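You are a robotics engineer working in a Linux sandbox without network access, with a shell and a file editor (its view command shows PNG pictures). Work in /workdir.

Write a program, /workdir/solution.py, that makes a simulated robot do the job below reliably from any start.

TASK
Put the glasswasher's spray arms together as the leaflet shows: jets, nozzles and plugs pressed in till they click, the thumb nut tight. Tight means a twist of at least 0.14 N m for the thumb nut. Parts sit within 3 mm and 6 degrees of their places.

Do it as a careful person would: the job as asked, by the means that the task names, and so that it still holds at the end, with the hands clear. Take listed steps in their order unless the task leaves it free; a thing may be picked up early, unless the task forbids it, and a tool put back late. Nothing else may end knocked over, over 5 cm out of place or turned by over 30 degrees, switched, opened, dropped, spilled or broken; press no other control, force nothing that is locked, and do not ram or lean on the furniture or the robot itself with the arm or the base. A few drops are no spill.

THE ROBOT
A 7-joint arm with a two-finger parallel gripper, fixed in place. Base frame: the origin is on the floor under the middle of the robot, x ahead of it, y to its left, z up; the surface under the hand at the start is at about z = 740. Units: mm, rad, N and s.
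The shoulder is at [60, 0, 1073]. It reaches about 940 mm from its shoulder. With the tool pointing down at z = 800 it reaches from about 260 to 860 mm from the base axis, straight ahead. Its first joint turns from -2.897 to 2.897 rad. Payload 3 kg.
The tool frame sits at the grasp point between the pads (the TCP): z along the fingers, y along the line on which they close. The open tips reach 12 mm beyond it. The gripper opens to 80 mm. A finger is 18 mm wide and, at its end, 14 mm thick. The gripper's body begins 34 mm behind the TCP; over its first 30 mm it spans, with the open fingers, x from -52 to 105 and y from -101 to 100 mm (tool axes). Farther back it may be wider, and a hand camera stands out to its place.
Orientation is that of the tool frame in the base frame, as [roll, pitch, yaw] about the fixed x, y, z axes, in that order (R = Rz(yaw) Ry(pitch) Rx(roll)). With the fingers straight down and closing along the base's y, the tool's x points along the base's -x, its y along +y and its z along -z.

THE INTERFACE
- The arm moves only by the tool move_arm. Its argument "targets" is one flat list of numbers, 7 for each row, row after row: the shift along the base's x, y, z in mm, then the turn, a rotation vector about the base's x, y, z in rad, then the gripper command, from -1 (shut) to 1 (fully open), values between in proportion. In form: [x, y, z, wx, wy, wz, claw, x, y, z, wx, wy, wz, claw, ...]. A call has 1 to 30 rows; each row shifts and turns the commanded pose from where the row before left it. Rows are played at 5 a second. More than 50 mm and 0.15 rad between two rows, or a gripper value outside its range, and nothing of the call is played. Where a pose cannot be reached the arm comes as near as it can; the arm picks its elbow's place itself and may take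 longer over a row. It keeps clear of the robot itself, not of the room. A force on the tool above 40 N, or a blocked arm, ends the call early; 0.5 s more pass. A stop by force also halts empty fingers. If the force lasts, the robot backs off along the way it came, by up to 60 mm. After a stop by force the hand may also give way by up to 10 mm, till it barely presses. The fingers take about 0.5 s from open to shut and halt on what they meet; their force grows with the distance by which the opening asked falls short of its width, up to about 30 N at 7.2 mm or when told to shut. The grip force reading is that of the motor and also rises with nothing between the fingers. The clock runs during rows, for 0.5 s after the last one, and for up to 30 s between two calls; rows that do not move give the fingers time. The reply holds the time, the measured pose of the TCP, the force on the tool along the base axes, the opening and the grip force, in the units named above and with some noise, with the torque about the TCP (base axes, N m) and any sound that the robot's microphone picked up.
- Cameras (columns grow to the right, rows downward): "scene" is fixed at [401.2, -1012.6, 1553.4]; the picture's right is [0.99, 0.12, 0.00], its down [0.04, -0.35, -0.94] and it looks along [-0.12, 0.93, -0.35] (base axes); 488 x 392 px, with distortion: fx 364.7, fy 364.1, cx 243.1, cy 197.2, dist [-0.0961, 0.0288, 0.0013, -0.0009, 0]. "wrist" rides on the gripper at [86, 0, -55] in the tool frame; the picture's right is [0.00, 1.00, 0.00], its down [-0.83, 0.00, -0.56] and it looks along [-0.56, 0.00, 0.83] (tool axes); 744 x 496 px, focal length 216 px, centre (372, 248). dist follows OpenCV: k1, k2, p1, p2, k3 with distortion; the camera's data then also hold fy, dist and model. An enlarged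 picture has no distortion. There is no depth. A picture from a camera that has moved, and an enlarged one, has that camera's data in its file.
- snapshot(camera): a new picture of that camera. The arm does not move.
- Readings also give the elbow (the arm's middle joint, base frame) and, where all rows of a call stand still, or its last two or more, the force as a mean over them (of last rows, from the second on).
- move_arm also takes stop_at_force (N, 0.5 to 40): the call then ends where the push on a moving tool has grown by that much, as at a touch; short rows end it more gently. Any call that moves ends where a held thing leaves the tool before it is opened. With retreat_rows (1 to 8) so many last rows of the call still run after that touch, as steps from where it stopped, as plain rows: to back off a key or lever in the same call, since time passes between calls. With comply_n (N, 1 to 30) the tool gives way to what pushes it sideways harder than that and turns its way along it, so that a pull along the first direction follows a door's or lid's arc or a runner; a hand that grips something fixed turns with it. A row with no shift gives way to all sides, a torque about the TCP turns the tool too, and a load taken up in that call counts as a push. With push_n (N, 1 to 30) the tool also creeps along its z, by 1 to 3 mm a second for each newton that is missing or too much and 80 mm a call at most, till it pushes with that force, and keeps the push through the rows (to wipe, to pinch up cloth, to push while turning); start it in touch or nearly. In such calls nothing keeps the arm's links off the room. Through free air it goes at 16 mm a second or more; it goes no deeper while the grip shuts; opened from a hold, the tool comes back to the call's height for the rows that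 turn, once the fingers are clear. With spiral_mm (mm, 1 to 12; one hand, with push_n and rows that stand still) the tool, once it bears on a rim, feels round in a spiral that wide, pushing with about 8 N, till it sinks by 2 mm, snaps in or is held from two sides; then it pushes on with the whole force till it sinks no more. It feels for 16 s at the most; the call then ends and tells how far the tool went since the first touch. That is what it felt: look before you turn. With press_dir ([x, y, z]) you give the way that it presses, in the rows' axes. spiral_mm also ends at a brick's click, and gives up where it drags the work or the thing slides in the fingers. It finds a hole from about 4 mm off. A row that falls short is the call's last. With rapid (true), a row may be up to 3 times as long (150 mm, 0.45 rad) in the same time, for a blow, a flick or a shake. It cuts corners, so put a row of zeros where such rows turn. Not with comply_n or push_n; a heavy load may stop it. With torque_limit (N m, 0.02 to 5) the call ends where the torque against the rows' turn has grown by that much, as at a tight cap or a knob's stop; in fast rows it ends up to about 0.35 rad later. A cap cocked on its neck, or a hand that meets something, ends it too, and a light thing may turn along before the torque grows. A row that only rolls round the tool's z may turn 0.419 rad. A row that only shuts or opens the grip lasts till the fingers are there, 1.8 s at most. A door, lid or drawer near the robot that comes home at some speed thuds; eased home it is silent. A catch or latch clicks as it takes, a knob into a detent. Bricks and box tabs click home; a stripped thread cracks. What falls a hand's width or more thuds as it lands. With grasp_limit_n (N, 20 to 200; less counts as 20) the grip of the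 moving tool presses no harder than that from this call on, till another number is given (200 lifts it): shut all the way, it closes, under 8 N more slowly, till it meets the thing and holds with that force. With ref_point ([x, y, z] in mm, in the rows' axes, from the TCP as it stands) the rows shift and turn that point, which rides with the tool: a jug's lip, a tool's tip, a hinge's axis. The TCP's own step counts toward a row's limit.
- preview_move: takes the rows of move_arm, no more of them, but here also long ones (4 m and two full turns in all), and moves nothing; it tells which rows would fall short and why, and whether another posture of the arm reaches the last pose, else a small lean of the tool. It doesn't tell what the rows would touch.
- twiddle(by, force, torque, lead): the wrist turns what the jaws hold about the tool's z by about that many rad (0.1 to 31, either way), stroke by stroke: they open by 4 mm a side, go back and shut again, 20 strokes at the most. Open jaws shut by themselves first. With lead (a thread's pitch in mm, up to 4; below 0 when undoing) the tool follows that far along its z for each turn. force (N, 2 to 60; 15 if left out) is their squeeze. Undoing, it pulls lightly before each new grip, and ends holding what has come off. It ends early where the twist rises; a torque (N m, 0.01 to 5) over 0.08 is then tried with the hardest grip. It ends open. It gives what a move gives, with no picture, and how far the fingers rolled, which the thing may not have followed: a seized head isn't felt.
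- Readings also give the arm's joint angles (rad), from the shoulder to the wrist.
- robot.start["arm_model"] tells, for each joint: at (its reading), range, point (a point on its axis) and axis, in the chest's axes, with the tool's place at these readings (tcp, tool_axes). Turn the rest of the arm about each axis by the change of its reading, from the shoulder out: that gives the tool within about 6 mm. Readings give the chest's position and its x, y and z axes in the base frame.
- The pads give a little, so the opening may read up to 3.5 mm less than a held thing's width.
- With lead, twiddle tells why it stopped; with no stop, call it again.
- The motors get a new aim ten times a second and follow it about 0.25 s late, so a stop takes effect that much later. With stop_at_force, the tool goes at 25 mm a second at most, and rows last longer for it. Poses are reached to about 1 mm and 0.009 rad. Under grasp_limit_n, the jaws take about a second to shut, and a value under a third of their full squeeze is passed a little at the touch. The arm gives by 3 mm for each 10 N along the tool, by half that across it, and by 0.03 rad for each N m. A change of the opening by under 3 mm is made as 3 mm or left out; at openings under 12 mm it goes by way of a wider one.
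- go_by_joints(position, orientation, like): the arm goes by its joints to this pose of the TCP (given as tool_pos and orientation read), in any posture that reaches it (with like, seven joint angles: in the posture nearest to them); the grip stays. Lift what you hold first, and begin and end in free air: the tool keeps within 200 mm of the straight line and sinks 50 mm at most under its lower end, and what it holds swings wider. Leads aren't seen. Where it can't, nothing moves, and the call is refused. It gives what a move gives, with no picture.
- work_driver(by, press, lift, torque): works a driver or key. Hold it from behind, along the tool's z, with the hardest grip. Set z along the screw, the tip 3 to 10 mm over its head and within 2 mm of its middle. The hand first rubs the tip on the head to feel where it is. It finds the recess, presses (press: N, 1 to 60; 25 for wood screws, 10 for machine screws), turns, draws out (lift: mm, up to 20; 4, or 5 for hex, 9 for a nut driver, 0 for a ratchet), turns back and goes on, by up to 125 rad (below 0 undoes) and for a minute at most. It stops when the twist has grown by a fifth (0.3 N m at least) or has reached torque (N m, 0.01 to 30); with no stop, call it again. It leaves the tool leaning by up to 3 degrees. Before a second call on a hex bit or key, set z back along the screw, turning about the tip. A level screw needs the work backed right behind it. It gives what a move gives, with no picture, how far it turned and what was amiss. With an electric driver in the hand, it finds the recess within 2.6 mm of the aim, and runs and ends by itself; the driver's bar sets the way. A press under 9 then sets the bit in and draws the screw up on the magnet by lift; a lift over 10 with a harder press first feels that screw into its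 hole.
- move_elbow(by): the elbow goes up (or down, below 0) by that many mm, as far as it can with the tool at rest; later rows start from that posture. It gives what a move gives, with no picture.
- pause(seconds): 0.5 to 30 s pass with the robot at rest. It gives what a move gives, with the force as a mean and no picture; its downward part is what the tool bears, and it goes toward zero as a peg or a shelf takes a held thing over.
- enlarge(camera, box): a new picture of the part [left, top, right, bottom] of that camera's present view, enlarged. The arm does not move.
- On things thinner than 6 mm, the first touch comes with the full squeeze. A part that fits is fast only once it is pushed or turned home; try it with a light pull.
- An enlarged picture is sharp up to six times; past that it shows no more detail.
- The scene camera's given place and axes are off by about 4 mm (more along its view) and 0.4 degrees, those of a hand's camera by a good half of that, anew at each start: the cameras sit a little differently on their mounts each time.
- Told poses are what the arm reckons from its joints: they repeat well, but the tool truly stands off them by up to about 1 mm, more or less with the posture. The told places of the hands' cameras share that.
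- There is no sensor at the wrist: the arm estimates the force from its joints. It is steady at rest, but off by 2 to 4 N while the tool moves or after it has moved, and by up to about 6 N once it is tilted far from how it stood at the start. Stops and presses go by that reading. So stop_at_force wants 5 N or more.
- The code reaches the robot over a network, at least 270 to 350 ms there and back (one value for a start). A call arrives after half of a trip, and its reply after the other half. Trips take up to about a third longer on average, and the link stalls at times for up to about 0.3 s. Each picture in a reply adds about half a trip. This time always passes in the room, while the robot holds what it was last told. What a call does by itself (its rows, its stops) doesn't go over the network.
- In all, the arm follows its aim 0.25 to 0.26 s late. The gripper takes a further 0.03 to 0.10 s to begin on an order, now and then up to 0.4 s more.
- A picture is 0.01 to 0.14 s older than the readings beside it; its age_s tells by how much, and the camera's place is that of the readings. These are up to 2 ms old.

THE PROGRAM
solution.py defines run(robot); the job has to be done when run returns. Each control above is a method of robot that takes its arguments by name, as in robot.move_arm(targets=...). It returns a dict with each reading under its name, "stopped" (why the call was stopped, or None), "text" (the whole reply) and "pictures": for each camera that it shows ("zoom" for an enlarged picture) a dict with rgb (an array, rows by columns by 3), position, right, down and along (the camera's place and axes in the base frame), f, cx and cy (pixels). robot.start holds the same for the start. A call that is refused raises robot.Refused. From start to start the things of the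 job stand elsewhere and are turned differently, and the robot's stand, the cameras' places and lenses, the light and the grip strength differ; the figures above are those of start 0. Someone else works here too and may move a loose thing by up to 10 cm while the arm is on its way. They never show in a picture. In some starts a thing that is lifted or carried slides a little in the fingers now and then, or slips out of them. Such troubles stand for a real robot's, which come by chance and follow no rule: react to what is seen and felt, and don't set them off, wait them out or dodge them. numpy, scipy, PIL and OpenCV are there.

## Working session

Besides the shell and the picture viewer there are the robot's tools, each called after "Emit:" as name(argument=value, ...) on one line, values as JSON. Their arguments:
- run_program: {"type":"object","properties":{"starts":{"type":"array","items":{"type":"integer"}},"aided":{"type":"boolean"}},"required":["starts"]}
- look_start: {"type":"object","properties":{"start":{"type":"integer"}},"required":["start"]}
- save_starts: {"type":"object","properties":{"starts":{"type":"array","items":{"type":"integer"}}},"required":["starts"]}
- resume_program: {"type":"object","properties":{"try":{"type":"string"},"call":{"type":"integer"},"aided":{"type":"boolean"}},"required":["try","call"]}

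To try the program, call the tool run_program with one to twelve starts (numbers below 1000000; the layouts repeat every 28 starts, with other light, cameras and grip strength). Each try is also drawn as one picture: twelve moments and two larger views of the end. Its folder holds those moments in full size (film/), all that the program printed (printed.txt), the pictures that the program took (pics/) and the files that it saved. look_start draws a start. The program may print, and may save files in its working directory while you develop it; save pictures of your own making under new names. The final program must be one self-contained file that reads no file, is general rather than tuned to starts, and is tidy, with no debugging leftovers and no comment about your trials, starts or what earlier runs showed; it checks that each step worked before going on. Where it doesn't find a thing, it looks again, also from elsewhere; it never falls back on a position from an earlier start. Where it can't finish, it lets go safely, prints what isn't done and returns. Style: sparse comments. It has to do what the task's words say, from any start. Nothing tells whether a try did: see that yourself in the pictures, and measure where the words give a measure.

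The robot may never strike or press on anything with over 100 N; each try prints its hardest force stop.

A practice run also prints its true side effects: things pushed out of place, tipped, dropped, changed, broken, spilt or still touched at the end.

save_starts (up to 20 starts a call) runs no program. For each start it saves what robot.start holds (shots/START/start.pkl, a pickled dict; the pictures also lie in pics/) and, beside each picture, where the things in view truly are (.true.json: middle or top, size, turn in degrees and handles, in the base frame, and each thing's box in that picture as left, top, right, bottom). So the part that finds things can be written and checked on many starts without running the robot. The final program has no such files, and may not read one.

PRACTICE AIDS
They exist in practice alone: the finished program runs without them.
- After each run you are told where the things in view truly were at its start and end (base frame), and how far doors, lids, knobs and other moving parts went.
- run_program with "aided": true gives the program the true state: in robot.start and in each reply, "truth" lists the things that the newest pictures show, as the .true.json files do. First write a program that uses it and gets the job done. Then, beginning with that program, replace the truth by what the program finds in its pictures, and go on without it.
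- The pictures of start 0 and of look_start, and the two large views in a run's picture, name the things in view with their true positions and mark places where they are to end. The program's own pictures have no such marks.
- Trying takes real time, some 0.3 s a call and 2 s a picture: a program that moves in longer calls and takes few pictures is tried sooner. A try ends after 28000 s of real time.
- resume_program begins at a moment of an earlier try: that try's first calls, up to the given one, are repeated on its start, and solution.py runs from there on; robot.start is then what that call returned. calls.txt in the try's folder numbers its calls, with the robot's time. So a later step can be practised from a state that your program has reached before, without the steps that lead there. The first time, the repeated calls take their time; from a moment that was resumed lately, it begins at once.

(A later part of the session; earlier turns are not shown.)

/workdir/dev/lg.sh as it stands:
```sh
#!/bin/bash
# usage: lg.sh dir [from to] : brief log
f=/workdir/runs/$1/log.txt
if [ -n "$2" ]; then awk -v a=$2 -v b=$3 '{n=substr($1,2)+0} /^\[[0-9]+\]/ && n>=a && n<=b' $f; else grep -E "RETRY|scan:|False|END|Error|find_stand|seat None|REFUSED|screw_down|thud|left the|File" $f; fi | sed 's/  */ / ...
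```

```bash
cd /workdir; cat src/75_plan.py src/85_choose.py
```

```text
SPINS = rot_z(np.radians(np.arange(0, 360, 12)))
HALF_TURNS = rot_z(np.array([0, np.pi]))
HOVER = 65.0
TILTS = np.radians([0, 12, -12, 24, -24, 33, 39, -33, 45, -39, -45, 52, -52, 60, -60, 68, 76, 84, 90])


def own_frame(part):
    """The thing's frame; a round part's is spun till its y is level."""
    return part.R if part.shape in ARMS else frame_about(part.axis) @ rot_z(np.pi / 2)


def side_grip(shape, tilt, cost, spread=9):
    """The ways to pinch a round part's side with the hand at one tilt to its axis."""
    turn, (low, high) = tool_frame(0.0, tilt), shape.band
    spots = np.array([[x, 0, z] for x in np.arange(-spread, spread + 1, 3.0) for z in np.arange(-1, 15.1, 1.5)])
    line = spots[:, None] + np.linspace(-0.5, 0.5, 31)[:, None] * (high - low) * turn[2]
    touch = ((np.abs(line[..., 0]) < 7.8) & (line[..., 2] < 11)).mean(1) * (high - low)
    costs = ramp(touch, 11, 4) ** 2 + 0.025 * np.abs(spots[:, 0]) + 0.004 * spots[:, 2]
    return SimpleNamespace(turn=turn, places=((low + high) / 2 * UP - spots @ turn.T)[touch > 4], costs=costs[touch > 4],
                           width=2 * shape.radius, cost=cost, spins=SPINS, true=True)


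def bar_grip(yaw, tilt, along, heights, width):
    return SimpleNamespace(turn=tool_frame(yaw, tilt), places=np.array([[along, 0, z] for z in heights]), width=width,
                           costs=0.1 * np.arange(len(heights)), cost=2 * abs(tilt) + 0.025 * abs(along),
                           spins=HALF_TURNS, true=True)


def fitting_grips(shape):
    """Grips with which a thing can be put in its place, the handiest first."""
    if shape is WASH_ARM:
        return [bar_grip(yaw, tilt, 0, (55, 57), 22.0) for tilt in (0, -0.2, 0.3, -0.4, 0.5, 0.7) for yaw in (np.pi / 2, 0)]
    if shape is RINSE_ARM:
        return [bar_grip(0, tilt, along, (15.5, 17.5), 22.0 if along else 40.0)
                for tilt in (0, -0.2, 0.3, -0.45, 0.55) for along in (0, 33, -33, 50, -50)]
    if shape is NUT:
        return [side_grip(shape, 0.0, 0.0, 0)]
    return [side_grip(shape, tilt, 0.7 * abs(tilt) + 0.15 * (tilt < 0)) for tilt in TILTS]


def grabs(part):
    """Pinches of a push-fit part from above, across any two spots of it that friction will hold."""
    profile = np.array(part.shape.profile, float)
    section = np.linspace(profile[:-1], profile[1:], 6).reshape(-1, 1, 2)
    outline = (section[..., :1] * heading(np.arange(36) * np.pi / 18) + section[..., 1:] * UP).reshape(-1, 3)
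    spots = np.array([[x, 0, z] for x in np.arange(-9, 9.1, 1.5) for z in np.arange(4, 14, 1.2)])
    grips = []
    for tilt in (0, 0.3, -0.3, 0.6):
        for turn in own_frame(part).T @ tool_frame(np.radians(np.arange(0, 360, 6)), tilt):
            points = outline @ turn
            ends = points[:, 1].min(), points[:, 1].max()
            zones = [points[np.abs(points[:, 1] - end) < 0.6] for end in ends]
            first, second = (zone.mean(0) for zone in zones)
            middle, skew = (first + second) / 2, np.arccos(unit(second - first)[1])
            pads = [spots[:, None] + zone - middle for zone in zones]
            margin = np.min([np.minimum(9 - np.abs(pad[..., 0]), 12 - pad[..., 2]).max(1) for pad in pads], 0)
            costs = ramp(margin, 5, 1) ** 2 + ramp(spots[:, 2], 8, 13) ** 2 + ramp(np.abs(spots[:, 0]), 3, 10) ** 2
            if skew < 0.55:
                grips.append(SimpleNamespace(turn=turn, places=(middle - spots[margin > 1.2]) @ turn.T, costs=costs[margin > 1.2],
                                             width=ends[1] - ends[0], cost=0.5 + 4 * skew ** 2 + abs(tilt),
                                             spins=np.eye(3)[None], true=False))
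    return sorted(grips, key=lambda grip: grip.cost)


def goal_set(origins, frames, costs, lifts, seats=None):
    """Poses in which a thing may be let go, from one of several heights above them."""
    count = len(frames)
    return SimpleNamespace(origins=np.broadcast_to(origins, (count, 3)), frames=np.array(frames),
                           costs=np.broadcast_to(costs, count), lifts=lifts, seats=seats or [None] * count)


class Planner:
    """Chooses the hand's poses for taking and placing; it shuns those that have failed."""

    def __init__(self, arm):
        self.arm, self.failed = arm, []

    def rate(self, things, origins, frames, turn, places, width, margin=6.0):
        """The cost of the hand's pose for each place of a grip and each frame of the thing, and the postures."""
        arm, R, p = self.arm, frames @ turn, origins + (frames @ places.T).transpose(2, 0, 1)
        crowd, strain, q = np.zeros(p.shape[:2]), np.zeros(len(R)), np.zeros((len(R), 7))
        crowd[:, (R[:, 2, 2] > 0.05) | (np.abs(R[:, 2, 1]) > 0.3)] = np.inf

        def check(probes, rise, least, ample):
            k, s = np.nonzero(np.isfinite(crowd))
            if len(k):
                room = slack(things, probes, p[k, s] + rise * UP, R[s], ample)
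                crowd[k, s] = np.maximum(crowd[k, s], np.where(room < least, np.inf, 1.5 * ramp(room, ample, least) ** 2))

        wide = fingers(width + margin).blocks
        check(skin(wide, 30.0), 0, 0.7, 3.0)
        check(HAND_SKIN[::9], 0, 3.0, 12.0)
        live = np.flatnonzero(np.isfinite(crowd).any(0))
        if not len(live):
            return crowd, q
        middle = p[:, live].mean(0)
        q[live], reached = arm.postures(middle, R[live])
        above, lifted = arm.solve(middle + HOVER * UP, R[live], q[live], 10)
        limit, poise = np.minimum(arm.ease(q[live]), arm.ease(above))
        room = arm_slack(things, arm, q[live])
        strain[live] = (ramp(limit, 0.4, 0.08) ** 2 + 1.5 * ramp(poise, 0.16, 0.04) ** 2 + ramp(room, 40, 8) ** 2
                        + 0.3 * (1 + R[live, 2, 2]) + 2 * np.abs(R[live, 2, 1]) + 0.02 * np.abs(q[live, 6]))
        crowd[:, live[~(reached & lifted & (limit > 0.07) & (poise > 0.035) & (room > 6))]] = np.inf
        check(skin(wide, 3.5), 0, 0.7, 3.0)
        check(skin(fingers(width).blocks[[0, 3]], 3.5), 0, 0.7, 3.0)
        check(HAND_SKIN, 0, 3.0, 12.0)
        for rise in (8, 20, 40):
            check(skin(wide, 6.0), rise, 0.7, 3.0)
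        for rise in (35, 70):
            check(HAND_SKIN[::2], rise, 3.0, 12.0)
        for pos, frame in self.failed:
            crowd += 0.8 * (norm(p - pos) < 8) * ((R * frame).sum((1, 2)) > 2.93)
        return crowd + strain, q

    def move(self, things, part, grips, goals, bound=np.inf):
        """The cheapest way to take a thing and bring it to one of the goals, or None."""
        best, own = None, own_frame(part)
        for grip in grips:
            if grip.cost + goals.costs.min() + 0.2 > bound or not len(grip.places):
                continue
            frames = own @ grip.spins
            take, take_q = self.rate(things, part.pos, frames, grip.turn, grip.places, grip.width)
            so_far = grip.cost + grip.costs + take.min(1)
            chosen = np.argsort(so_far)[:10]
            for lift, lift_cost in goals.lifts:
                chosen = chosen[so_far[chosen] + lift_cost + goals.costs.min() < bound]
                if not len(chosen):
                    break
                put, put_q = self.rate(things, goals.origins + lift * UP, goals.frames, grip.turn, grip.places[chosen], grip.width)
                total = so_far[chosen, None] + put + goals.costs + lift_cost
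                row, goal = np.unravel_index(total.argmin(), total.shape)
                if total[row, goal] < bound:
                    k, bound = chosen[row], total[row, goal]
                    spin = take[k].argmin()
                    best = SimpleNamespace(
                        cost=bound, part=part, grip=grip, lift=lift, seat=goals.seats[goal],
                        take_at=part.R.T @ frames[spin] @ grip.places[k], take_turn=part.R.T @ frames[spin] @ grip.turn,
                        take_q=take_q[spin], put_q=put_q[goal], held=Thing(part.shape, -grip.places[k] @ grip.turn, grip.turn.T),
                        target=Thing(part.shape, goals.origins[goal], goals.frames[goal]))
        return best

    def shun(self, plan):
        R = plan.target.R @ plan.held.R.T
        self.failed += [(plan.part.world(plan.take_at), plan.part.R @ plan.take_turn), (plan.target.pos - R @ plan.held.pos, R)]


PUSH_FIT_LIFTS = ((1.0, 0.0), (3.0, 0.15), (4.5, 0.45))
RING_LIFTS = ((0.7, 0.0), (5.0, 0.15), (11.0, 0.35), (22.0, 0.9), (35.0, 1.6), (52.0, 2.4))
GROUND_LIFTS = ((0.8, 0.0), (3.0, 0.4))


def seats(shape):
    """The places of a kind of part, in the frame of the hub with the wash arm along x."""
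    if shape in STACK:
        return [Thing(shape, STACK[shape] * UP, rot_z(np.pi / 2 * (shape is RINSE_ARM)))]
    bar = seats(RINSE_ARM if shape is NOZZLE else WASH_ARM)[0]
    return [Thing(shape, bar.world([along, 0, bar.shape.deck])) for along, size in bar.shape.holes.items()
            if 0 < size - shape.stem < 1]


def resting(shape, spot, frames):
    """Where the origin of a part lies when it touches the ground at a spot."""
    return spot - np.outer((np.array(frames)[:, 2] @ skin(shape.blocks, 3.0).T).min(1), UP)


class Chooser:
    """Decides which part goes where next."""

    def __init__(self, bench):
        self.bench, self.planner = bench, Planner(bench.hand.arm)

    def wash_arm_turns(self):
        """Ways to lay the wash arm, dearer where holes would be hard to reach or loose parts covered."""
        bench, yaws = self.bench, np.radians(np.arange(0, 360, 10))
        spots = bench.stand.pos + np.stack([heading(yaws + k * np.pi / 2) * (125 if k % 2 else 139) for k in range(4)], 1)
        radius = norm((spots - bench.foot)[..., :2])
        costs = (2 * ramp(radius, 700, 820) ** 2 + ramp(radius, 430, 330) ** 2).sum(1)
        costs += ramp(distance_to(bench.fixtures, spots + 90 * UP, 130), 85, 30).sum(1)
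        for thing in (thing for thing in bench.loose if thing.shape not in ARMS):
            along, across = np.abs(np.einsum("kij,i->jk", rot_z(yaws), thing.pos - bench.stand.pos)[:2])
            costs += 2 * ramp(np.hypot(np.maximum(along - 156, 0), across), 110, 35) ** 2
            if thing.shape in (NOZZLE, WASHER, NUT):
                costs += ramp(np.hypot(np.maximum(across - 142, 0), along), 110, 35) ** 2
        return rot_z(yaws), costs - costs.min()

    def seat_goals(self, shape, free):
        stand = self.bench.stand
        if shape is WASH_ARM:
            frames, costs = self.wash_arm_turns()
            return goal_set(stand.world(free[0].pos), frames, costs, ((1.0, 0.0), (3.5, 0.2)), free * len(frames))
        spins = HALF_TURNS if shape is RINSE_ARM else SPINS
        origins = np.repeat([stand.world(seat.pos) for seat in free], len(spins), 0)
        frames = np.concatenate([rot_z(stand.yaw + seat.yaw) @ spins for seat in free])
        lifts = PUSH_FIT_LIFTS if shape.profile else RING_LIFTS[:1 if shape is NUT else 3 if shape in ARMS else None]
        costs = 0.005 * norm((origins - stand.pos)[:, :2])
        return goal_set(origins, frames, costs - costs.min(), lifts, [seat for seat in free for _ in spins])

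    def rack_goals(self, shape):
        """The empty holes of the rack in which a part of this shape can be stood up."""
        holes = self.bench.rack.world(RACK.holes[(RACK.bores > shape.stem) & (RACK.bores < shape.radius - 1.5)])
        holes = holes[distance_to(self.bench.loose, holes + 5 * UP, 30.0) > shape.radius + 3]
        if len(holes):
            return goal_set(np.repeat(holes, len(SPINS), 0), np.tile(SPINS, (len(holes), 1, 1)), 0.0, PUSH_FIT_LIFTS)
        return None

    def free_spots(self, part):
        """The roomiest places on the trays and between them, as points on the ground."""
        bench = self.bench
        corners = np.vstack([tray.world([[x, y, 0] for x in (-95, 95) for y in (-140, 140)]) for tray in bench.trays])
        outline = cv2.convexHull(corners[:, :2].astype(np.float32))
        grid = Grid(corners.mean(0), 520, 20.0)
        points = grid.world(np.argwhere(np.ones(grid.shape)), TABLE_Z)
        points = points[[cv2.pointPolygonTest(outline, tuple(point[:2]), False) > 0 for point in points]]
        points[distance_to(bench.trays, points + 2 * UP, 1.0) < 0, 2] = TRAY_Z
        rims = np.min([np.abs((np.abs(tray.local(points)[:, :2]) - [125, 170]).max(1)) for tray in bench.trays], 0)
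        others = [thing for thing in bench.things(part, TABLE) if thing.shape is not TRAY]
        room = np.min([distance_to(others, points + rise * UP, 150.0) for rise in (8, 55, 95)], 0)
        scores = np.minimum(np.minimum(room, 45 + rims), 110) - 0.15 * np.abs(norm((points - bench.foot)[:, :2]) - 560)
        scores -= 0.05 * norm(points - part.pos)
        scores[(rims < 35) | (room < 35)] = -np.inf
        spots = []
        while len(spots) < 3 and np.isfinite(scores.max()):
            spots.append(points[scores.argmax()])
            scores[norm(points - spots[-1]) < 90] = -np.inf
        return spots

    def straight(self, part, goals):
        return self.planner.move(self.bench.things(part), part, fitting_grips(part.shape), goals)

    def aside(self, part, goals=None):
        """A plan to lay a part in a free spot, from where it can go on to the goals."""
        shape, things, move = part.shape, self.bench.things(part), self.planner.move
        leans = np.radians([90, 97, 104, 110, 82] if shape.profile else [0])
        onward_grips = [side_grip(shape, tilt, 0.0) for tilt in np.radians([-45, -52, 68] if shape.profile else [0, 39])]
        for spot in self.free_spots(part):
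            yaws, costs = np.radians(np.arange(0, 360, 30)), np.zeros(12)
            if goals:
                frames = rot_z(yaws if shape.profile else np.zeros(1)) @ rot([0, leans[0], 0])
                onward = [move(things, Thing(shape, origin, frame), onward_grips[:1 if shape is NUT else 3], goals)
                          for origin, frame in zip(resting(shape, spot, frames), frames)]
                costs += [0.5 * plan.cost if plan else np.inf for plan in onward]
            yaws, costs = yaws[np.isfinite(costs)], costs[np.isfinite(costs)]
            if not len(yaws):
                continue
            frames = [rot_z(yaw) @ rot([0, lean, 0]) @ half for yaw in yaws for lean in leans for half in HALF_TURNS]
            laid = goal_set(resting(shape, spot, frames), frames,
                            np.add.outer(costs, 2.5 * np.abs(leans - leans[0])).repeat(2), GROUND_LIFTS)
            plan = move(things, part, [side_grip(shape, tilt, 0.0) for tilt in np.radians(np.arange(-180, 180, 7.5))], laid)
            if shape.profile and (not goals or abs(part.axis[2]) < 0.7):
                frames = rot_z(yaws - bearing(part.axis)) @ own_frame(part)
                as_it_is = goal_set(resting(shape, spot, frames), frames, costs, GROUND_LIFTS)
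                plan = move(things, part, grabs(part), as_it_is, plan.cost if plan else np.inf) or plan
            if plan:
                return plan
        return None

    def good_moves(self, parts, goals):
        """Plans with the cost up to which each is taken at once; awkward parts go while there is room."""
        fallen = [part for part in parts if part.axis[2] < 0.9]
        for part in fallen:
            yield self.straight(part, goals), 3.2
        for part in fallen:
            yield self.aside(part, goals), 4.0
        for part in parts[len(fallen):]:
            yield self.straight(part, goals), 3.5

    def last_resorts(self, parts, goals):
        bench, shape = self.bench, parts[0].shape
        if shape not in ARMS:
            for part in (part for part in parts if part.axis[2] >= 0.9):
                yield self.aside(part, goals)
        for part in parts:
            if shape.profile and not self.in_the_open(part):
                yield self.aside(part)
        holes = shape.profile and self.rack_goals(shape)
        for part in (part for part in parts if holes and part.axis[2] < 0.9):
            yield self.straight(part, holes) or self.aside(part, holes)
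        for reach in (35, 70, 120):
            for blocker in nearby([thing for thing in bench.loose if thing.shape not in ARMS], parts[0].pos, reach):
                yield blocker not in parts and self.aside(blocker)

    def in_the_open(self, part):
        return any(norm(spot - part.pos) < 50 for spot in self.free_spots(part))

    def choose(self, shape, free):
        """The best next move toward getting one more part of this shape into a free seat."""
        bench, goals, best = self.bench, self.seat_goals(shape, free), None
        parts = sorted((thing for thing in bench.loose if thing.shape is shape),
                       key=lambda thing: (thing.axis[2] >= 0.9, -norm(thing.pos - bench.foot)))
        for plan, limit in self.good_moves(parts, goals):
            if plan and plan.cost < limit:
                return plan
            best = plan if plan and (not best or plan.cost < best.cost) else best
        return best or next(filter(None, self.last_resorts(parts, goals)), None)
```

```bash
cd /workdir; cat src/80_bench.py src/45_parts.py; cat dev/trace.py
```

```text
TOUR = ((0.0, 0.5, 430), (-1.4, 0.5, 420), (-1.4, -0.4, 200), (1.6, -0.4, 200), (1.6, 0.5, 420), (3.0, 0.3, 430))
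SCAN = ((0.0, 0.65), (-1.4, 0.6), (1.5, 0.6), (0.1, -0.35), (2.9, 0.45))


def box(middle, half, yaw=0.0, height=40.0):
    return Thing(Shape().block(half, 0, 0, height), at_height(middle, TABLE_Z), rot_z(yaw))


class Bench:
    """What is known about the things on the table, and the looking that keeps it up to date."""

    def __init__(self, hand):
        self.hand, self.foot = hand, at_height(hand.arm.shoulder, 0)
        self.fixtures, self.trays, self.rack = [TABLE], [], None
        self.loose, self.wanted, self.missed_at = [], dict(KIT), None
        self.stand, self.mounted = None, []

    def placed(self, part):
        return part.moved(self.stand.pos, self.stand.R)

    def things(self, *but):
        every = self.fixtures + self.loose + [self.placed(part) for part in self.mounted]
        return [thing for thing in every if thing not in but]

    def add_mounted(self, part):
        self.mounted.append(part)
        self.stand.shape = merged(self.mounted)

    def all_of(self, shape):
        return [thing for thing in self.loose if thing.shape is shape]

    def missing(self, shape):
        return self.wanted[shape] - len(self.all_of(shape))

    def go_to_see(self, middle, yaw, slant, distance, obstacles=()):
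        """Takes the camera to about that viewpoint, or to one near it that the arm can reach."""
        for lean, scale in ((0, 1), (0, 0.88), (-0.15, 1), (-0.15, 0.8), (0.15, 0.85)):
            pose = sight_pose(middle, bearing(middle - self.foot) + yaw, slant + lean, distance * scale)
            try:
                self.hand.travel([*self.things(), *obstacles], *pose)
                return True
            except Retry:
                continue
        return False

    def find_both_trays(self):
        """Wide pictures from high up till two trays are seen side by side."""
        hand, trays, views = self.hand, [], []
        first = bearing(hand.pos - self.foot)
        ways = [way for way in first + 0.55 * np.arange(-6, 7) if abs(way) < 2.8]
        while ways:
            lead = bearing(trays[0].pos - self.foot) if trays else first
            way = ways.pop(int(np.argmin(np.abs(np.array(ways) - lead - 0.1))))
            try:
                hand.travel([TABLE], self.foot + 420 * heading(way) + 1240 * UP, tool_frame(way, 0.05))
            except Retry:
                continue
            views.append(hand.look())
            balance(views[-1], views[-1].raw[465:])
            trays = sorted(trays + find_trays(views[-1], self.foot), key=lambda tray: -tray.support)
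            for one, other in itertools.combinations(trays, 2):
                if 300 < norm(one.pos - other.pos) < 800 and abs(wrap(one.yaw - other.yaw)) < 0.5:
                    return views[-1], sorted([one, other], key=lambda tray: wrap(bearing(tray.pos - self.foot) - way))
        raise GiveUp("the two trays were not found")

    def survey(self):
        hand = self.hand
        wide, (parts_tray, arms_tray) = self.find_both_trays()
        between, yaw, back = (parts_tray.pos + arms_tray.pos) / 2, parts_tray.yaw, parts_tray.R[:, 1]
        wides, centres, hub, leaflet = [wide], [], None, None
        for middle, turn in (((between + arms_tray.pos) / 2, 0.0), (between, -0.7), (between, 0.7)):
            if not (hub and leaflet) and self.go_to_see(middle, turn, 0.3, 540):
                wides.append(hand.look())
                centres.append(hand.look(box(between + 110 * back, 260, yaw).corners()))
                hub = find_level(HUB, centres + wides, Grid(between, 300, 2.5, yaw), [TABLE_Z])
                leaflet = find_leaflet(centres + wides, between + 220 * back + 100 * parts_tray.R[:, 0], yaw)
        if not hub:
            raise GiveUp("the hub was not found")
        arm_views = [hand.look(box(arms_tray.pos, (150, 190), arms_tray.yaw).corners()), *wides]
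        self.stand = hub
        self.add_mounted(Thing(HUB, np.zeros(3)))
        self.fixtures += [leaflet] * bool(leaflet) + find_heaps(wides, Grid(between + 200 * back, (700, 450), 6, yaw))
        rack = find_level(RACK, wides, Grid(parts_tray.pos, (170, 220), 3, yaw), [RACK_Z], yaw + np.radians(range(-10, 11, 2)))
        far, near, holes = [], [], rack.pos if rack else parts_tray.world(RACK_IN_TRAY)
        for turn, slant, distance in TOUR:
            if distance > 300 and self.go_to_see(parts_tray.pos, turn, slant, distance):
                far.append(hand.look(box(parts_tray.pos, (205, 250), yaw).corners()))
            elif distance < 300 and self.go_to_see(holes, turn, slant, distance):
                near.append(hand.look(box(holes, (130, 100), yaw).corners()))
        yaws = yaw + np.radians(np.r_[-10:11:2, 170:191:2])
        racks = (find_level(RACK, [view], Grid(parts_tray.pos, (170, 220), 2, yaw), [RACK_Z], yaws) for view in far)
        self.rack = next(filter(None, racks), None)
        if not self.rack:
            raise GiveUp("the rack was not found")
        calibrate(hand.lens, far + near, self.rack, [])
        for view in centres + arm_views:
            view.mount(hand.lens.error)
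        square = rot_z(yaw + wrap(self.rack.yaw - yaw, np.pi))
        self.trays = [fit(Thing(TRAY, self.rack.pos - square @ RACK_IN_TRAY, square), far + near, (3, 2, 1), level(1, spin=0.01)),
                      fit(arms_tray, arm_views, (12, 8, 5, 3, 2), level(15, spin=0.1))]
        self.fixtures += [self.rack, *self.trays]
        self.stand = find_level(self.stand.shape, centres, Grid(hub.pos, 110, 2), [TABLE_Z]) or hub
        self.gather(arm_views, box(arms_tray.pos, (200, 240), arms_tray.yaw), ARMS)
        self.gather(far + near, box(parts_tray.pos, (290, 320), yaw), [shape for shape in KIT if shape not in ARMS])
        for shape in KIT:
            self.search(shape)

    def gather(self, views, area, shapes, top=44.0):
        """Finds afresh the loose things of these shapes in an area."""
        half = area.shape.blocks[0, 3:5]
        self.loose = [thing for thing in self.loose
                      if thing.shape not in shapes or (np.abs(area.local(thing.pos)[:2]) > half - 15).any()]
        for shape in shapes:
            if self.missing(shape) <= 0 or not views:
                continue
            others = self.things()
            if shape.profile:
                found = find_push_fits(shape, views, Grid(area.pos, half, 2, area.yaw), others, self.missing(shape), top)
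            elif shape in ARMS:
                found = [find_level(shape, views, Grid(area.pos, half + 120, 2.5, area.yaw), [TRAY_Z - 2],
                                    np.radians(np.arange(0, 180, 1.5)), others)]
            else:
                found = [find_level(shape, views, Grid(area.pos, half + 25, 1.5, area.yaw), [TABLE_Z, TRAY_Z, RACK_Z],
                                    others=others, count=5)]
            self.loose += [thing for thing in found if thing and thing.support > 0.45]

    def scan(self, middle, half, shapes=None):
        """Looks at an area from several sides and finds afresh what lies in it."""
        area, views = box(middle, half), []
        for turn, slant in SCAN:
            if len(views) < 4 and self.go_to_see(area.pos + 12 * UP, turn, slant, 120 + 1.15 * half):
                views.append(self.hand.look(area.corners()))
        if len(views) > 1:
            self.follow_rack(views, area.pos, half + 30)
            self.gather(views, area, shapes or [shape for shape in KIT if shape not in ARMS], 125.0 if shapes else 44.0)

    def rescan(self, thing, half):
        self.scan(thing.pos, *((260, [thing.shape]) if thing.shape in ARMS else (half,)))

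    def search(self, shape):
        """Looks over the table till no thing of this shape is missing."""
        places = [(self.missed_at, 170)] * (self.missed_at is not None)
        places += [(tray.pos + along * tray.R[:, 1], 200) for tray in self.trays[::-1 if shape in ARMS else 1] for along in (-90, 90)]
        places.insert(-2, (self.stand.pos, 230))
        for middle, half in places:
            if self.missing(shape) > 0:
                known, self.loose = self.loose, self.loose[:]
                self.scan(middle, half, [shape])
                self.loose += [thing for thing in known if thing not in self.loose and self.missing(shape) > 0
                               and all(norm(thing.pos - other.pos) > 15 for other in self.loose)]

    def follow_rack(self, views, point, reach):
        if self.rack.distance(point) < reach:
            others = [thing for thing in self.loose if self.rack.distance(thing.pos) < 60]
            trial = fit(self.rack.copy(), views, (4, 2.5, 1.5, 1), level(3, spin=0.02), others)
            if trial.support > 0.55:
                tray = self.trays[0]
                tray.pos, tray.R = trial.world(self.rack.local(tray.pos)), trial.R @ self.rack.R.T @ tray.R
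                self.rack.pos, self.rack.R = trial.pos, trial.R

    def follow_loose(self, part, views):
        """Brings a loose thing's pose up to date from close pictures; False where it isn't as believed."""
        shape, others = part.shape, nearby(self.things(part), part.pos, 170 if part.shape in ARMS else 60)
        if shape.profile:
            lean = 1e-5 if abs(part.axis[2]) > 0.99999 else 0.06
            trial = Window(shape, head_middle(part), views, others, 0.7).fit(part.copy(), 6, level(2, 0.4, lean, lean))
            good = trial.support > 0.75
        else:
            trial = fit(part.copy(), views, (5, 3, 2, 1.5, 1, 1), level(5, 0.7, 0.04 if shape in ARMS else 1e-5), others)
            good = trial.support > 0.5
        if good:
            part.pos, part.R, part.support = trial.pos, trial.R, trial.support
        return good

    def follow_stand(self, views, held=()):
        """Brings the pose of the hub, and of what is on it, up to date from close pictures."""
        turning = any(part.shape is WASH_ARM for part in self.mounted)
        stand, best = self.stand, None
        for turn in (0, 0.07, -0.07, 0.15, -0.15) if turning else (0,):
            trial = Thing(stand.shape, stand.pos, rot_z(stand.yaw + turn))
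            fit(trial, views, (5, 3, 2, 1.5, 1, 0.8), level(4, 1.0, 0.1 if turning else 1e-5, 0.003), held)
            best = trial if best is None or trial.support > best.support else best
            if best.support > 0.6:
                break
        if best.support > 0.42:
            self.stand = best
        return best.support > 0.42

    def find_stand(self):
        """Finds the hub afresh after it has been moved or turned."""
        turning = any(part.shape is WASH_ARM for part in self.mounted)
        yaws = self.stand.yaw + (np.radians(np.arange(-90, 90, 2)) if turning else np.zeros(1))
        views, area = [], box(self.stand.pos, 210, height=130)
        for turn in (0.0, -1.3, 1.3):
            if self.go_to_see(self.stand.pos + 70 * UP, turn, 0.4, 380):
                views.append(self.hand.look(area.corners()))
                found = find_level(self.stand.shape, views, Grid(area.pos, 290, 2.5), [TABLE_Z], yaws, count=5)
                if found and found.support > 0.45:
                    self.stand = found
                    return
        raise Retry("the hub was not found")


TABLE_Z, TRAY_Z, RACK_Z = 739.3, 743.3, 757.3
STEM = 9.0


def push_fit(name, colour, radius, height, bevel, top, stem, tip, orifice):
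    """A jet, plug or nozzle: the origin is at its shoulder, z runs toward its head."""
    shape = Shape(2.5).sweep([(radius, 0), (radius, height - bevel), (top, height)])
    shape.block(radius, radius, 0, height - bevel).block(top, top, 0, height)
    shape.block(stem, stem, 2 - STEM, 1).block(tip, tip, -STEM, 1)
    shape.profile = [(0, -STEM), (tip, -STEM), (stem, 2 - STEM), (stem, 0), (radius, 0), (radius, height - bevel),
                     (top, height), (0, height)]
    shape.name, shape.radius, shape.low, shape.high, shape.band = name, radius, -STEM, height, (0, height - bevel)
    shape.colour, shape.orifice, shape.stem = colour, orifice, stem
    return shape


def ring(name, colour, radius, height, bore):
    shape = Shape(2.0).block(radius, radius, 0, height).sweep([(radius, 0), (radius, height)], creases=[1])
    if bore:
        shape.hole(bore, height)
    shape.name, shape.radius, shape.low, shape.high, shape.band = name, radius, 0.0, height, (0, height)
    shape.colour, shape.bore = colour, bore
    return shape


JET = push_fit("wash jet", "blue", 10.5, 16, 3, 8.2, 6, 4.3, 3.3)
PLUG = push_fit("end plug", "red", 12, 15, 2.2, 10, 8, 6.5, 0)
NOZZLE = push_fit("rinse nozzle", "yellow", 8.5, 18, 3, 6.1, 4, 2.5, 1.9)
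BUSH = ring("bearing bush", "white", 20, 12, 7.4)
SPACER = ring("arm spacer", "black", 22, 20, 15.9)
WASHER = ring("thrust washer", "yellow", 17, 10, 7.4)
NUT = ring("thumb nut", "black", 17, 21, 0)

WASH_ARM = Shape().block((156, 18), 13, 0, 20).block(11, 1, 0, 54).block(9, 0, 0, 56)
WASH_ARM.sweep([(2, 20), (2, 54), (0, 56)], (9, 9), [2]).keep(lambda p: p[:, 2] > 30).hole(0, 56, (7.4, 7.4))
WASH_ARM.sweep([(13, 0), (13, 20)], (143, 5), [1])
WASH_ARM.name, WASH_ARM.deck = "wash arm", 20.0
WASH_ARM.holes = {x * s: 8.3 if x > 120 else 6.3 for x in (40, 73, 106, 139) for s in (-1, 1)}
RINSE_ARM = Shape().block((142, 11), 6, 0, 17).block(20, 6, 0, 18)
RINSE_ARM.sweep([(6, 0), (6, 17)], (136, 5), [1]).keep(lambda p: np.abs(p[:, 0]) > 21)
RINSE_ARM.sweep([(6, 0), (6, 18)], (14, 14), [1]).keep(lambda p: (np.abs(p[:, 1]) > 11.5) | (np.abs(p[:, 0]) > 21))
RINSE_ARM.hole(0, 18, (11.4, 11.4))
RINSE_ARM.name, RINSE_ARM.deck = "rinse arm", 17.0
RINSE_ARM.holes = {x * s: 4.3 for x in (65, 125) for s in (-1, 1)}
for spray_arm in (WASH_ARM, RINSE_ARM):
    for along, size in spray_arm.holes.items():
        spray_arm.hole(size, spray_arm.deck, at=(along, 0))

HUB = Shape().block(70, 70, 0, 12).block(22, 22, 0, 36).block(7, 7, 0, 116).block(4, 4, 0, 132)
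HUB.sweep([(70, 0), (70, 12), (25, 14), (21, 36)], creases=[1, 3]).hole(25, 14)
HUB.sweep([(7, 36), (7, 114.5), (5, 116)], creases=[1]).sweep([(3.7, 117), (3.7, 131), (3, 132)])
HUB.name = "hub"
SPINDLE_TIP = 132.0
STACK = {BUSH: 36.0, WASH_ARM: 48.0, SPACER: 68.0, RINSE_ARM: 88.0, WASHER: 106.0, NUT: 116.0}
KIT = {WASH_ARM: 1, RINSE_ARM: 1, BUSH: 1, SPACER: 1, WASHER: 1, NUT: 1, JET: 6, PLUG: 2, NOZZLE: 4}
ARMS = (WASH_ARM, RINSE_ARM)

TRAY = Shape(5.0).block((125, 170), 16, 0, 4).sweep([(16, 0), (16, 10.5)], (109, 154))
for sign in (-1, 1):
    TRAY.block((113, 1.6), 0, 0, 11, (0, sign * 168.4)).block((1.6, 158), 0, 0, 11, (sign * 123.4, 0))
    TRAY.block(4.5, 4.5, 0, 11, (sign * 118.5, 163.5)).block(4.5, 4.5, 0, 11, (sign * 118.5, -163.5))
RACK = Shape().block((100, 65), 8, -14, 0).sweep([(8, -0.1), (8, 0)], (92, 57)).keep(lambda p: p[:, 2] > -0.05)
RACK.holes = np.array([[50.0 * column - 75, 45 * row - 45, 0] for column in range(4) for row in range(3)])
RACK.bores = np.array([6.8 if x < 0 else 8.8 if y > 0 else 4.8 for x, y, _ in RACK.holes])
for (x, y, _), size in zip(RACK.holes, RACK.bores):
    RACK.hole(size, 0, at=(x, y))
RACK_IN_TRAY = np.array([0.0, -80.0, RACK_Z - TABLE_Z])
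LEAFLET = Shape(8.0).block((215, 160), 0, -30, 0, (0, 155))
LEAFLET_LEAN = 0.55
TABLE = Thing(Shape().block(3000, 0, -100, 0), [0, 0, TABLE_Z])


def fingers(opening):
    shape = Shape()
    for side in (-1, 1):
        for inner, outer, half, low, high in ((0, 14.3, 9, -6, 12), (0, 19, 10, -13, -6), (2, 24.5, 10.5, -34, -13)):
            shape.block((half, (outer - inner) / 2), 0, low, high, (0, side * (opening / 2 + (inner + outer) / 2)))
    return shape


HAND = Shape().block((21, 101), 6, -50, -34).block((31, 102), 10, -105, -50).block((14, 30), 0, -82, -44, (-38, 0))
HAND.block((25, 14), 0, -105, -72, (55, 0))
HAND_FRONT = Shape().block((19, 400), 0, -60, -37)
HAND_SKIN = np.vstack([skin(HAND.blocks, 11.0), CAMERA_AT + skin([[0, 0, -12.5, 14, 13, 12.5, 0]], 7.0) @ CAMERA_AXES.T])




# ---- development tracing
import pickle, time, traceback, functools
np.set_printoptions(precision=2, suppress=True, linewidth=220)
_L = []
def log(*a):
    if not _L: _L.append(open('log.txt', 'w'))
    print(*a, file=_L[0], flush=True)
def _nm(t): return getattr(t.shape, 'name', 'x')
def _ds(t): return f"{_nm(t)} {t.pos.round(1)} t{np.degrees(np.arccos(np.clip(t.axis[2], -1, 1))):.0f} s{t.support:.2f}"
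_S = SimpleNamespace(n=0, clock=0, calls=0, job=None, pics=0)
def _wrap(cls, name, after=None, before=None):
    f = getattr(cls, name)
    @functools.wraps(f)
    def g(self, *a, **k):
        b = before(self, *a, **k) if before else None; t = time.process_time()
        try: r = f(self, *a, **k)
        except Retry as e:
            if not getattr(e, 'told', 0): log(f'[{_S.calls}] RETRY in {name}: {e} | {_S.job.hand.pos} w{_S.job.hand.width} {_S.job.hand.stopped}'); e.told = 1
            raise
        if after:
            m = after(self, r, b, *a, **k)
            if m: log(f'[{_S.calls}] {name}:', m, f'({time.process_time() - t:.0f}s)' if time.process_time() - t > 3 else '')
        return r
    setattr(cls, name, g)
def _read(self, r, b, reply):
    _S.calls += 1; _S.clock = reply.get('clock', 0)
    h = [l for l in reply.get('text', '').split('\n') if 'heard' in l]
    if self.stopped or h or 'rolled' in self.text: return f'{self.pos} F{self.force} w{self.width} {(self.stopped or "")[:70]} {h or ""}'
_wrap(Hand, 'read', _read)
def _look(self, v, b, *a):
    _S.calls += 1; v.n = _S.calls
    pickle.dump((self.pos, self.R, self.width, v.told, v.f, v.centre, self.lens.error, self.lens.gain, cv2.imencode('.jpg', v.raw[..., ::-1], [1, 97])[1], _world()), open(f'v{v.n:04d}.pkl', 'wb'))
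_SH = {**{s: s.name for s in (*KIT, HUB)}, TRAY: 'tray', RACK: 'rack', LEAFLET: 'leaflet', TABLE.shape: 'table'}
def _pk(t): return t and (_SH.get(t.shape, t.shape.blocks), t.pos, t.R)
def _world():
    B = _S.job.bench
    return dict(fixtures=[_pk(t) for t in B.fixtures], loose=[_pk(t) for t in B.loose], mounted=[_pk(t) for t in B.mounted], stand=_pk(B.stand), load=_pk(B.hand.load), wanted={s.name: n for s, n in B.wanted.items()}, q=B.hand.q, err=B.hand.lens.error, gain=B.hand.lens.gain)
_wrap(Hand, 'look', _look)
def _survey(self, r, b):
    pickle.dump(_world(), open('world.pkl', 'wb'))
    return f'clock {_S.clock} cal {self.hand.lens.error} rack s{self.rack.support:.2f} hub {self.stand.pos} s{self.stand.support:.2f} fixtures {len(self.fixtures)} missing {[s.name for s in KIT if self.missing(s)]}\n  ' + '\n  '.join(_ds(t) for t in self.loose)
_wrap(Bench, 'survey', _survey)
_wrap(Bench, 'scan', lambda s, r, b, m, h, *a: f'{m} {h} new: {[_ds(t) for t in s.loose if t not in b]} gone: {[_ds(t) for t in b if t not in s.loose]}', lambda s, *a: s.loose[:])
_wrap(Bench, 'follow_loose', lambda s, r, b, p, v: f'{r} d{p.pos - b.pos} a{np.degrees(norm(rotvec(p.R @ b.R.T))):.1f} s{p.support:.2f}', lambda s, p, v: p.copy())
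_wrap(Bench, 'follow_stand', lambda s, r, b, *a: f'{r} d{s.stand.pos - b.pos} r{np.degrees(rotvec(s.stand.R @ b.R.T))} s{s.stand.support:.2f}', lambda s, *a: s.stand.copy())
_wrap(Bench, 'find_stand', lambda s, r, b: _ds(s.stand))
def _tl(R): return round(np.degrees(np.arctan2(R[2, 0], -R[2, 2])))
_wrap(Job, 'next_plan', lambda s, p, b, *a: f'===== clock {_S.clock} {_ds(p.part)} cost {p.cost:.2f} w{p.grip.width:.0f} tilts {_tl(p.part.R @ p.take_turn)}/{_tl(p.target.R @ p.held.R.T)} held {p.held.pos.round(0)} lift {p.lift} seat {p.seat.pos[:2].round(0) if p.seat else None} at {p.target.pos.round(0)}')
_wrap(Job, 'take', lambda s, r, b: f'w{s.hand.width}')
_wrap(Job, 'follow_load', lambda s, r, b, v: f'd{s.hand.load.pos - b.pos} r{np.degrees(rotvec(s.hand.load.R @ b.R.T))} s{s.hand.load.support:.2f}', lambda s, v: s.hand.load.copy())
_wrap(Job, 'bring', lambda s, r, b: f'height {s.height_over(s.plan.seat):.1f} F{s.hand.force}')
_wrap(Job, 'seated', lambda s, r, b, *a: f'{r} {_ds(_S.fit)} d{_S.fit.pos - s.bench.placed(a[0]).pos}')
_wrap(Job, 'screw_down', lambda s, r, b: s.hand.text.replace('\n', ' | ')[:500])
_wrap(Hand, 'trace', lambda s, r, b, q: 'REFUSED go_by_joints')
_wrap(Window, 'fit', lambda s, r, b, *a, **k: setattr(_S, 'fit', r))
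_fit = fit
def fit(*a, **k): _S.fit = _fit(*a, **k); return _S.fit
for _n in ('set_down', 'mount', 'put_back'): _wrap(Job, _n)
_init = Job.__init__
def _new(self, robot): _S.job = self; _S.calls = -1; _init(self, robot)
Job.__init__ = _new
_run = run
def run(robot):
    try: _run(robot)
    except Exception: log(traceback.format_exc()); print('EXCEPTION')
    log('END clock', _S.clock, 'cpu', round(time.process_time()))
```

```bash
cd /workdir; for s in 29 30 33 36; do echo "== $s"; dev/lg.sh 022_start$s; done
```

```text
== 29
[62] next_plan: clock 137.9 jet [656. 342.4 754.1] t91 s0.97 cost 0.89 w28 tilts 0/0 held [-3. 4. 8.] lift 0.8 seat None at [482. 481. 750.] (18s)
[85] scan: [482.22 480.51 749.89] 70 new: [jet [481.2 479.5 751.1] t91 s0.95] gone: [] 
[117] RETRY in bring: the jet does not go into its place | [332.4 447.6 874.2] w19.4 None
[141] RETRY in bring: the jet does not go into its place | [334.8 448.1 873.3] w19.4 None
[141] RETRY in set_down: pose out of reach | [334.8 448.1 873.3] w19.4 None
[141] RETRY in set_down: pose out of reach | [334.8 448.1 873.3] w19.4 None
[141] RETRY in set_down: pose out of reach | [334.8 448.1 873.3] w19.4 None
[141] RETRY in set_down: pose out of reach | [334.8 448.1 873.3] w19.4 None
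[141] RETRY in set_down: pose out of reach | [334.8 448.1 873.3] w19.4 None
[141] RETRY in set_down: pose out of reach | [334.8 448.1 873.3] w19.4 None
[141] RETRY in set_down: pose out of reach | [334.8 448.1 873.3] w19.4 None
[141] RETRY in set_down: pose out of reach | [334.8 448.1 873.3] w19.4 None
[141] RETRY in set_down: pose out of reach | [334.8 448.1 873.3] w19.4 None
[141] RETRY in set_down: pose out of reach | [334.8 448.1 873.3] w19.4 None
[141] RETRY in set_down: pose out of reach | [334.8 448.1 873.3] w19.4 None
END clock 297.6 cpu 74
== 30
[34] scan: [-9.23 693.02 756.72] 70 new: [] gone: [bearing bush [-9.2 693. 756.7] t0 s0.65] 
[34] RETRY in next_plan: there is no way to take the bearing bush | [-10.1 687.5 889.6] w80.1 None
[42] scan: [243.2 513.25 739.49] 200 new: [bearing bush [184.9 663.6 743.9] t0 s0.64] gone: [] 
[52] stand: False d[0. 0. 0.] r[0. 0. 0.] s0.70 
[55] find_stand: x [-3.1 691.1 739.5] t0 s0.85 
[55] RETRY in bring: the hub was moved | [2.2 634.3 1113.1] w38.1 None
[82] stand: False d[0. 0. 0.] r[0. 0. 0.] s0.84 
[89] RETRY in find_stand: the hub was not found | [52.3 680.7 1114.2] w21.8 None
[91] stand: False d[0. 0. 0.] r[0. 0. 0.] s0.84 
[98] RETRY in find_stand: the hub was not found | [52.9 680.7 1113.5] w21.8 None
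[116] scan: [-266.79 591.73 744.74] 260 new: [arm [-267.8 592. 742.4] t0 s0.55] gone: [] 
[258] seated: False jet [-32.1 662.2 809. ] t0 s0.36 d[0.25 -0.03 1.25] 
[274] loose: False d[0. 0. 0.] a0.0 s0.77 
[283] scan: [356.48 510.75 752.18] 130 new: [jet [351.9 511.9 753. ] t48 s0.82, plug [322.5 560.1 757.4] t0 s0.89, nozzle [268.9 520.4 757.4] t0 s0.91, nozzle [242.4 444.6 753.5] t90 s0.87, nozzle [330.3 438.1 
[283] RETRY in take: the part is not where it was | [395. 596.8 886.2] w27.0 None
[425] trace: REFUSED go_by_joints 
[462] next_plan: clock 835.9 nozzle [330.3 438.1 753.9] t88 s0.85 cost 1.55 w27 tilts 0/0 held [-0. 5. 11.] lift 0.8 seat None at [5. 494. 748.] (11s)
[486] scan: [5.34 494.17 747.79] 70 new: [nozzle [6.3 497.1 748.4] t90 s0.84] gone: [] 
[560] next_plan: clock 1006.3 nozzle [242.4 444.6 753.5] t90 s0.87 cost 3.52 w27 tilts 0/0 held [-9. 5. 10.] lift 0.8 seat None at [5. 514. 748.] (5s)
[585] scan: [5.24 514.26 747.85] 70 new: [nozzle [4.6 515.2 748.3] t90 s0.86] gone: [] 
[637] trace: REFUSED go_by_joints 
[768] screw_down: clock: 1530.7 | tool_pos: [-3.5, 691.1, 871.9] | orientation: [3.141, 0.019, -1.04] | force: [0.3, 1.2, 0.7] | mean force: [0.24, 1.21, 0.59] | moment: [-0.16, 0.12, -0.01] | width: 52.7 | gri
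END clock 1536.7 cpu 170
== 33
[29] stand: False d[0. 0. 0.] r[0. 0. 0.] s0.85 
[32] find_stand: x [498.4 550.8 739.9] t0 s0.83 
[32] RETRY in bring: the hub was moved | [462.8 504.7 1113.1] w38.9 None
[128] seated: False jet [524.3 583.1 807.6] t0 s0.35 d[0.18 0.15 0.97] 
[310] RETRY in bring: the plug does not go into its place | [589.9 661.5 879.9] w22.9 None
[310] RETRY in bring: pose out of reach | [589.9 661.5 879.9] w22.9 None
[326] scan: [724.15 411.92 749.55] 70 new: [plug [719.6 393.2 755.3] t90 s0.94] gone: [] 
[326] next_plan: clock 553.2 plug [719.6 393.2 755.3] t90 s0.94 cost 1.03 w24 tilts -8/-7 held [-3. 0. 7.] lift 0.8 seat None at [298. 536. 751.] (7s)
[353] scan: [298.05 535.58 751.3 ] 70 new: [plug [293. 535.5 751.5] t90 s0.93] gone: [] 
[434] next_plan: clock 766.0 nozzle [716.1 219.6 753. ] t90 s0.92 cost 1.40 w27 tilts 17/17 held [-4. -5. 9.] lift 0.8 seat None at [298. 536. 748.] (13s)
[460] scan: [298.05 535.58 747.92] 70 new: [nozzle [296.6 536.1 748.5] t91 s0.94] gone: [] 
[492] next_plan: clock 889.3 nozzle [657.3 155.2 763. ] t153 s0.91 cost 1.13 w17 tilts 40/-23 held [1. 0. 8.] lift 0.8 seat None at [298. 536. 748.] (14s)
[522] scan: [297.79 535.55 747.8 ] 70 new: [nozzle [294.7 537.6 748.5] t89 s0.94] gone: [] 
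[543] read: [551. 501.4 865.6] F[-0.3 1.6 -0.3] w22.6 [heard: thud] 
[547] seated: False nozzle [549.8 512.7 847.1] t0 s0.00 d[0.1 0.04 3.3 ] 
[550] seated: False nozzle [550.4 512.2 848.7] t0 s0.00 d[0.07 0.1 5.08] 
[552] seated: False nozzle [549.2 512.1 843.5] t0 s0.00 d[0. 0. 0.] 
[554] seated: False nozzle [550.7 511.1 843.7] t0 s0.00 d[-0. -0. -0.] 
[554] RETRY in mount: the nozzle is not in its hole | [538.3 522.5 1009.5] w0.0 None
[562] scan: [549.91 512.83 844.34] 170 new: [nozzle [524.2 518.6 762.6] t93 s0.77] gone: [] (4s)
[562] next_plan: clock 1037.1 nozzle [554. 260.6 763.1] t160 s0.94 cost 1.95 w17 tilts 35/-24 held [-0. 0. 5.] lift 0.8 seat None at [297. 536. 751.] (39s)
[591] scan: [297.15 535.66 751.18] 70 new: [nozzle [299.2 534. 748.4] t90 s0.93] gone: [] 
[700] scan: [524.17 518.59 762.6 ] 70 new: [nozzle [524. 518.7 763.2] t94 s0.85] gone: [nozzle [524.2 518.6 762.6] t93 s0.77] 
[700] RETRY in next_plan: there is no way to take the nozzle | [519.4 515.5 890.3] w0.0 None
[716] scan: [524.03 518.74 763.2 ] 70 new: [nozzle [524. 518.7 763.1] t95 s0.84] gone: [nozzle [524. 518.7 763.2] t94 s0.85] 
[716] RETRY in next_plan: there is no way to take the nozzle | [518.8 514.7 890.8] w0.0 None
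[732] scan: [523.98 518.71 763.08] 70 new: [nozzle [524. 518.7 763.2] t94 s0.86] gone: [nozzle [524. 518.7 763.1] t95 s0.84] 
[732] RETRY in next_plan: there is no way to take the nozzle | [519.1 516.1 890.2] w0.0 None
[748] scan: [524.03 518.73 763.21] 70 new: [nozzle [524. 518.7 763.1] t94 s0.86] gone: [nozzle [524. 518.7 763.2] t94 s0.86] 
[748] RETRY in next_plan: there is no way to take the nozzle | [519.2 515.8 890.3] w0.0 None
[764] scan: [523.95 518.72 763.1 ] 70 new: [nozzle [523.9 518.6 763.3] t94 s0.85] gone: [nozzle [524. 518.7 763.1] t94 s0.86] 
[764] RETRY in next_plan: there is no way to take the nozzle | [519.1 515.4 890.2] w0.0 None
[780] scan: [523.94 518.59 763.26] 70 new: [nozzle [524. 518.7 762.9] t95 s0.83] gone: [nozzle [523.9 518.6 763.3] t94 s0.85] 
[780] RETRY in next_plan: there is no way to take the nozzle | [518.4 515.1 890.2] w0.0 None
[796] scan: [524. 518.68 762.93] 70 new: [nozzle [523.9 518.7 763.1] t94 s0.87] gone: [nozzle [524. 518.7 762.9] t95 s0.83] 
[796] RETRY in next_plan: there is no way to take the nozzle | [519.8 515.2 889.6] w0.0 None
[812] scan: [523.92 518.71 763.09] 70 new: [nozzle [524.2 518.6 763.3] t96 s0.84] gone: [nozzle [523.9 518.7 763.1] t94 s0.87] 
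[812] RETRY in next_plan: there is no way to take the nozzle | [518.9 514.5 890.1] w0.0 None
[828] scan: [524.16 518.62 763.32] 70 new: [nozzle [524.2 518.6 763.4] t95 s0.83] gone: [nozzle [524.2 518.6 763.3] t96 s0.84] 
[828] RETRY in next_plan: there is no way to take the nozzle | [519.6 515.1 890.2] w0.0 None
[844] scan: [524.16 518.63 763.44] 70 new: [nozzle [524.1 518.6 763.3] t94 s0.85] gone: [nozzle [524.2 518.6 763.4] t95 s0.83] 
[844] RETRY in next_plan: there is no way to take the nozzle | [519.6 515.1 890.2] w0.0 None
[860] scan: [524.08 518.61 763.26] 70 new: [nozzle [523.9 518.7 763.1] t94 s0.86] gone: [nozzle [524.1 518.6 763.3] t94 s0.85] 
[860] RETRY in next_plan: there is no way to take the nozzle | [519.8 515.6 890. ] w0.0 None
[876] scan: [523.85 518.73 763.1 ] 70 new: [nozzle [524.1 518.8 763.1] t96 s0.84] gone: [nozzle [523.9 518.7 763.1] t94 s0.86] 
[876] RETRY in next_plan: there is no way to take the nozzle | [519.1 515.2 891.1] w0.0 None
[892] scan: [524.07 518.76 763.12] 70 new: [nozzle [524. 518.7 763.3] t95 s0.84] gone: [nozzle [524.1 518.8 763.1] t96 s0.84] 
[892] RETRY in next_plan: there is no way to take the nozzle | [518.5 515.3 890.4] w0.0 None
END clock 2059.0 cpu 885
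== 36
[28] stand: False d[0. 0. 0.] r[0. 0. 0.] s0.88 
[31] find_stand: x [-13.5 626.9 740.3] t0 s0.83 
[31] RETRY in bring: the hub was moved | [-6.3 571.4 1114.1] w38.9 None
[256] next_plan: clock 464.4 plug [271.4 699.4 758.3] t180 s0.94 cost 1.38 w24 tilts -30/46 held [-0. 0. 4.] lift 0.8 seat None at [132. 510. 754.] (12s)
[283] scan: [132.1 510.08 754.04] 70 new: [plug [137.9 511. 750.9] t90 s0.92] gone: [] 
[397] next_plan: clock 731.3 nozzle [437.3 479.7 753.1] t90 s0.92 cost 2.05 w28 tilts 0/0 held [-3. -5. 11.] lift 0.8 seat None at [152. 590. 748.] (5s)
[422] scan: [152.1 590.08 747.84] 70 new: [nozzle [155.2 595.3 748.4] t90 s0.93] gone: [] 
[496] next_plan: clock 908.4 nozzle [347.6 473.5 756.9] t110 s0.95 cost 2.01 w25 tilts 0/0 held [-2. 4. 8.] lift 0.8 seat None at [152. 590. 752.] (6s)
[519] scan: [151.86 590.18 752.39] 70 new: [nozzle [148. 585.9 747.9] t90 s0.94] gone: [] 
[672] next_plan: clock 1211.2 thumb nut [349. 747.8 744.1] t0 s0.86 cost 0.18 w34 tilts -30/-30 held [5. 0. 19.] lift 0.8 seat None at [312. 730. 743.] 
[696] scan: [312.21 730.32 743.3 ] 70 new: [thumb nut [314.2 729.7 742.4] t0 s0.67] gone: [] 
[714] screw_down: clock: 1463.9 | tool_pos: [-14.3, 626.4, 875.4] | orientation: [-3.128, 0.024, -0.616] | force: [-0.1, 1.7, 1.0] | mean force: [-0.19, 1.7, 1.02] | moment: [-0.22, -0.23, 0.19] | width: 52.0 |
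END clock 1470.6 cpu 131
```

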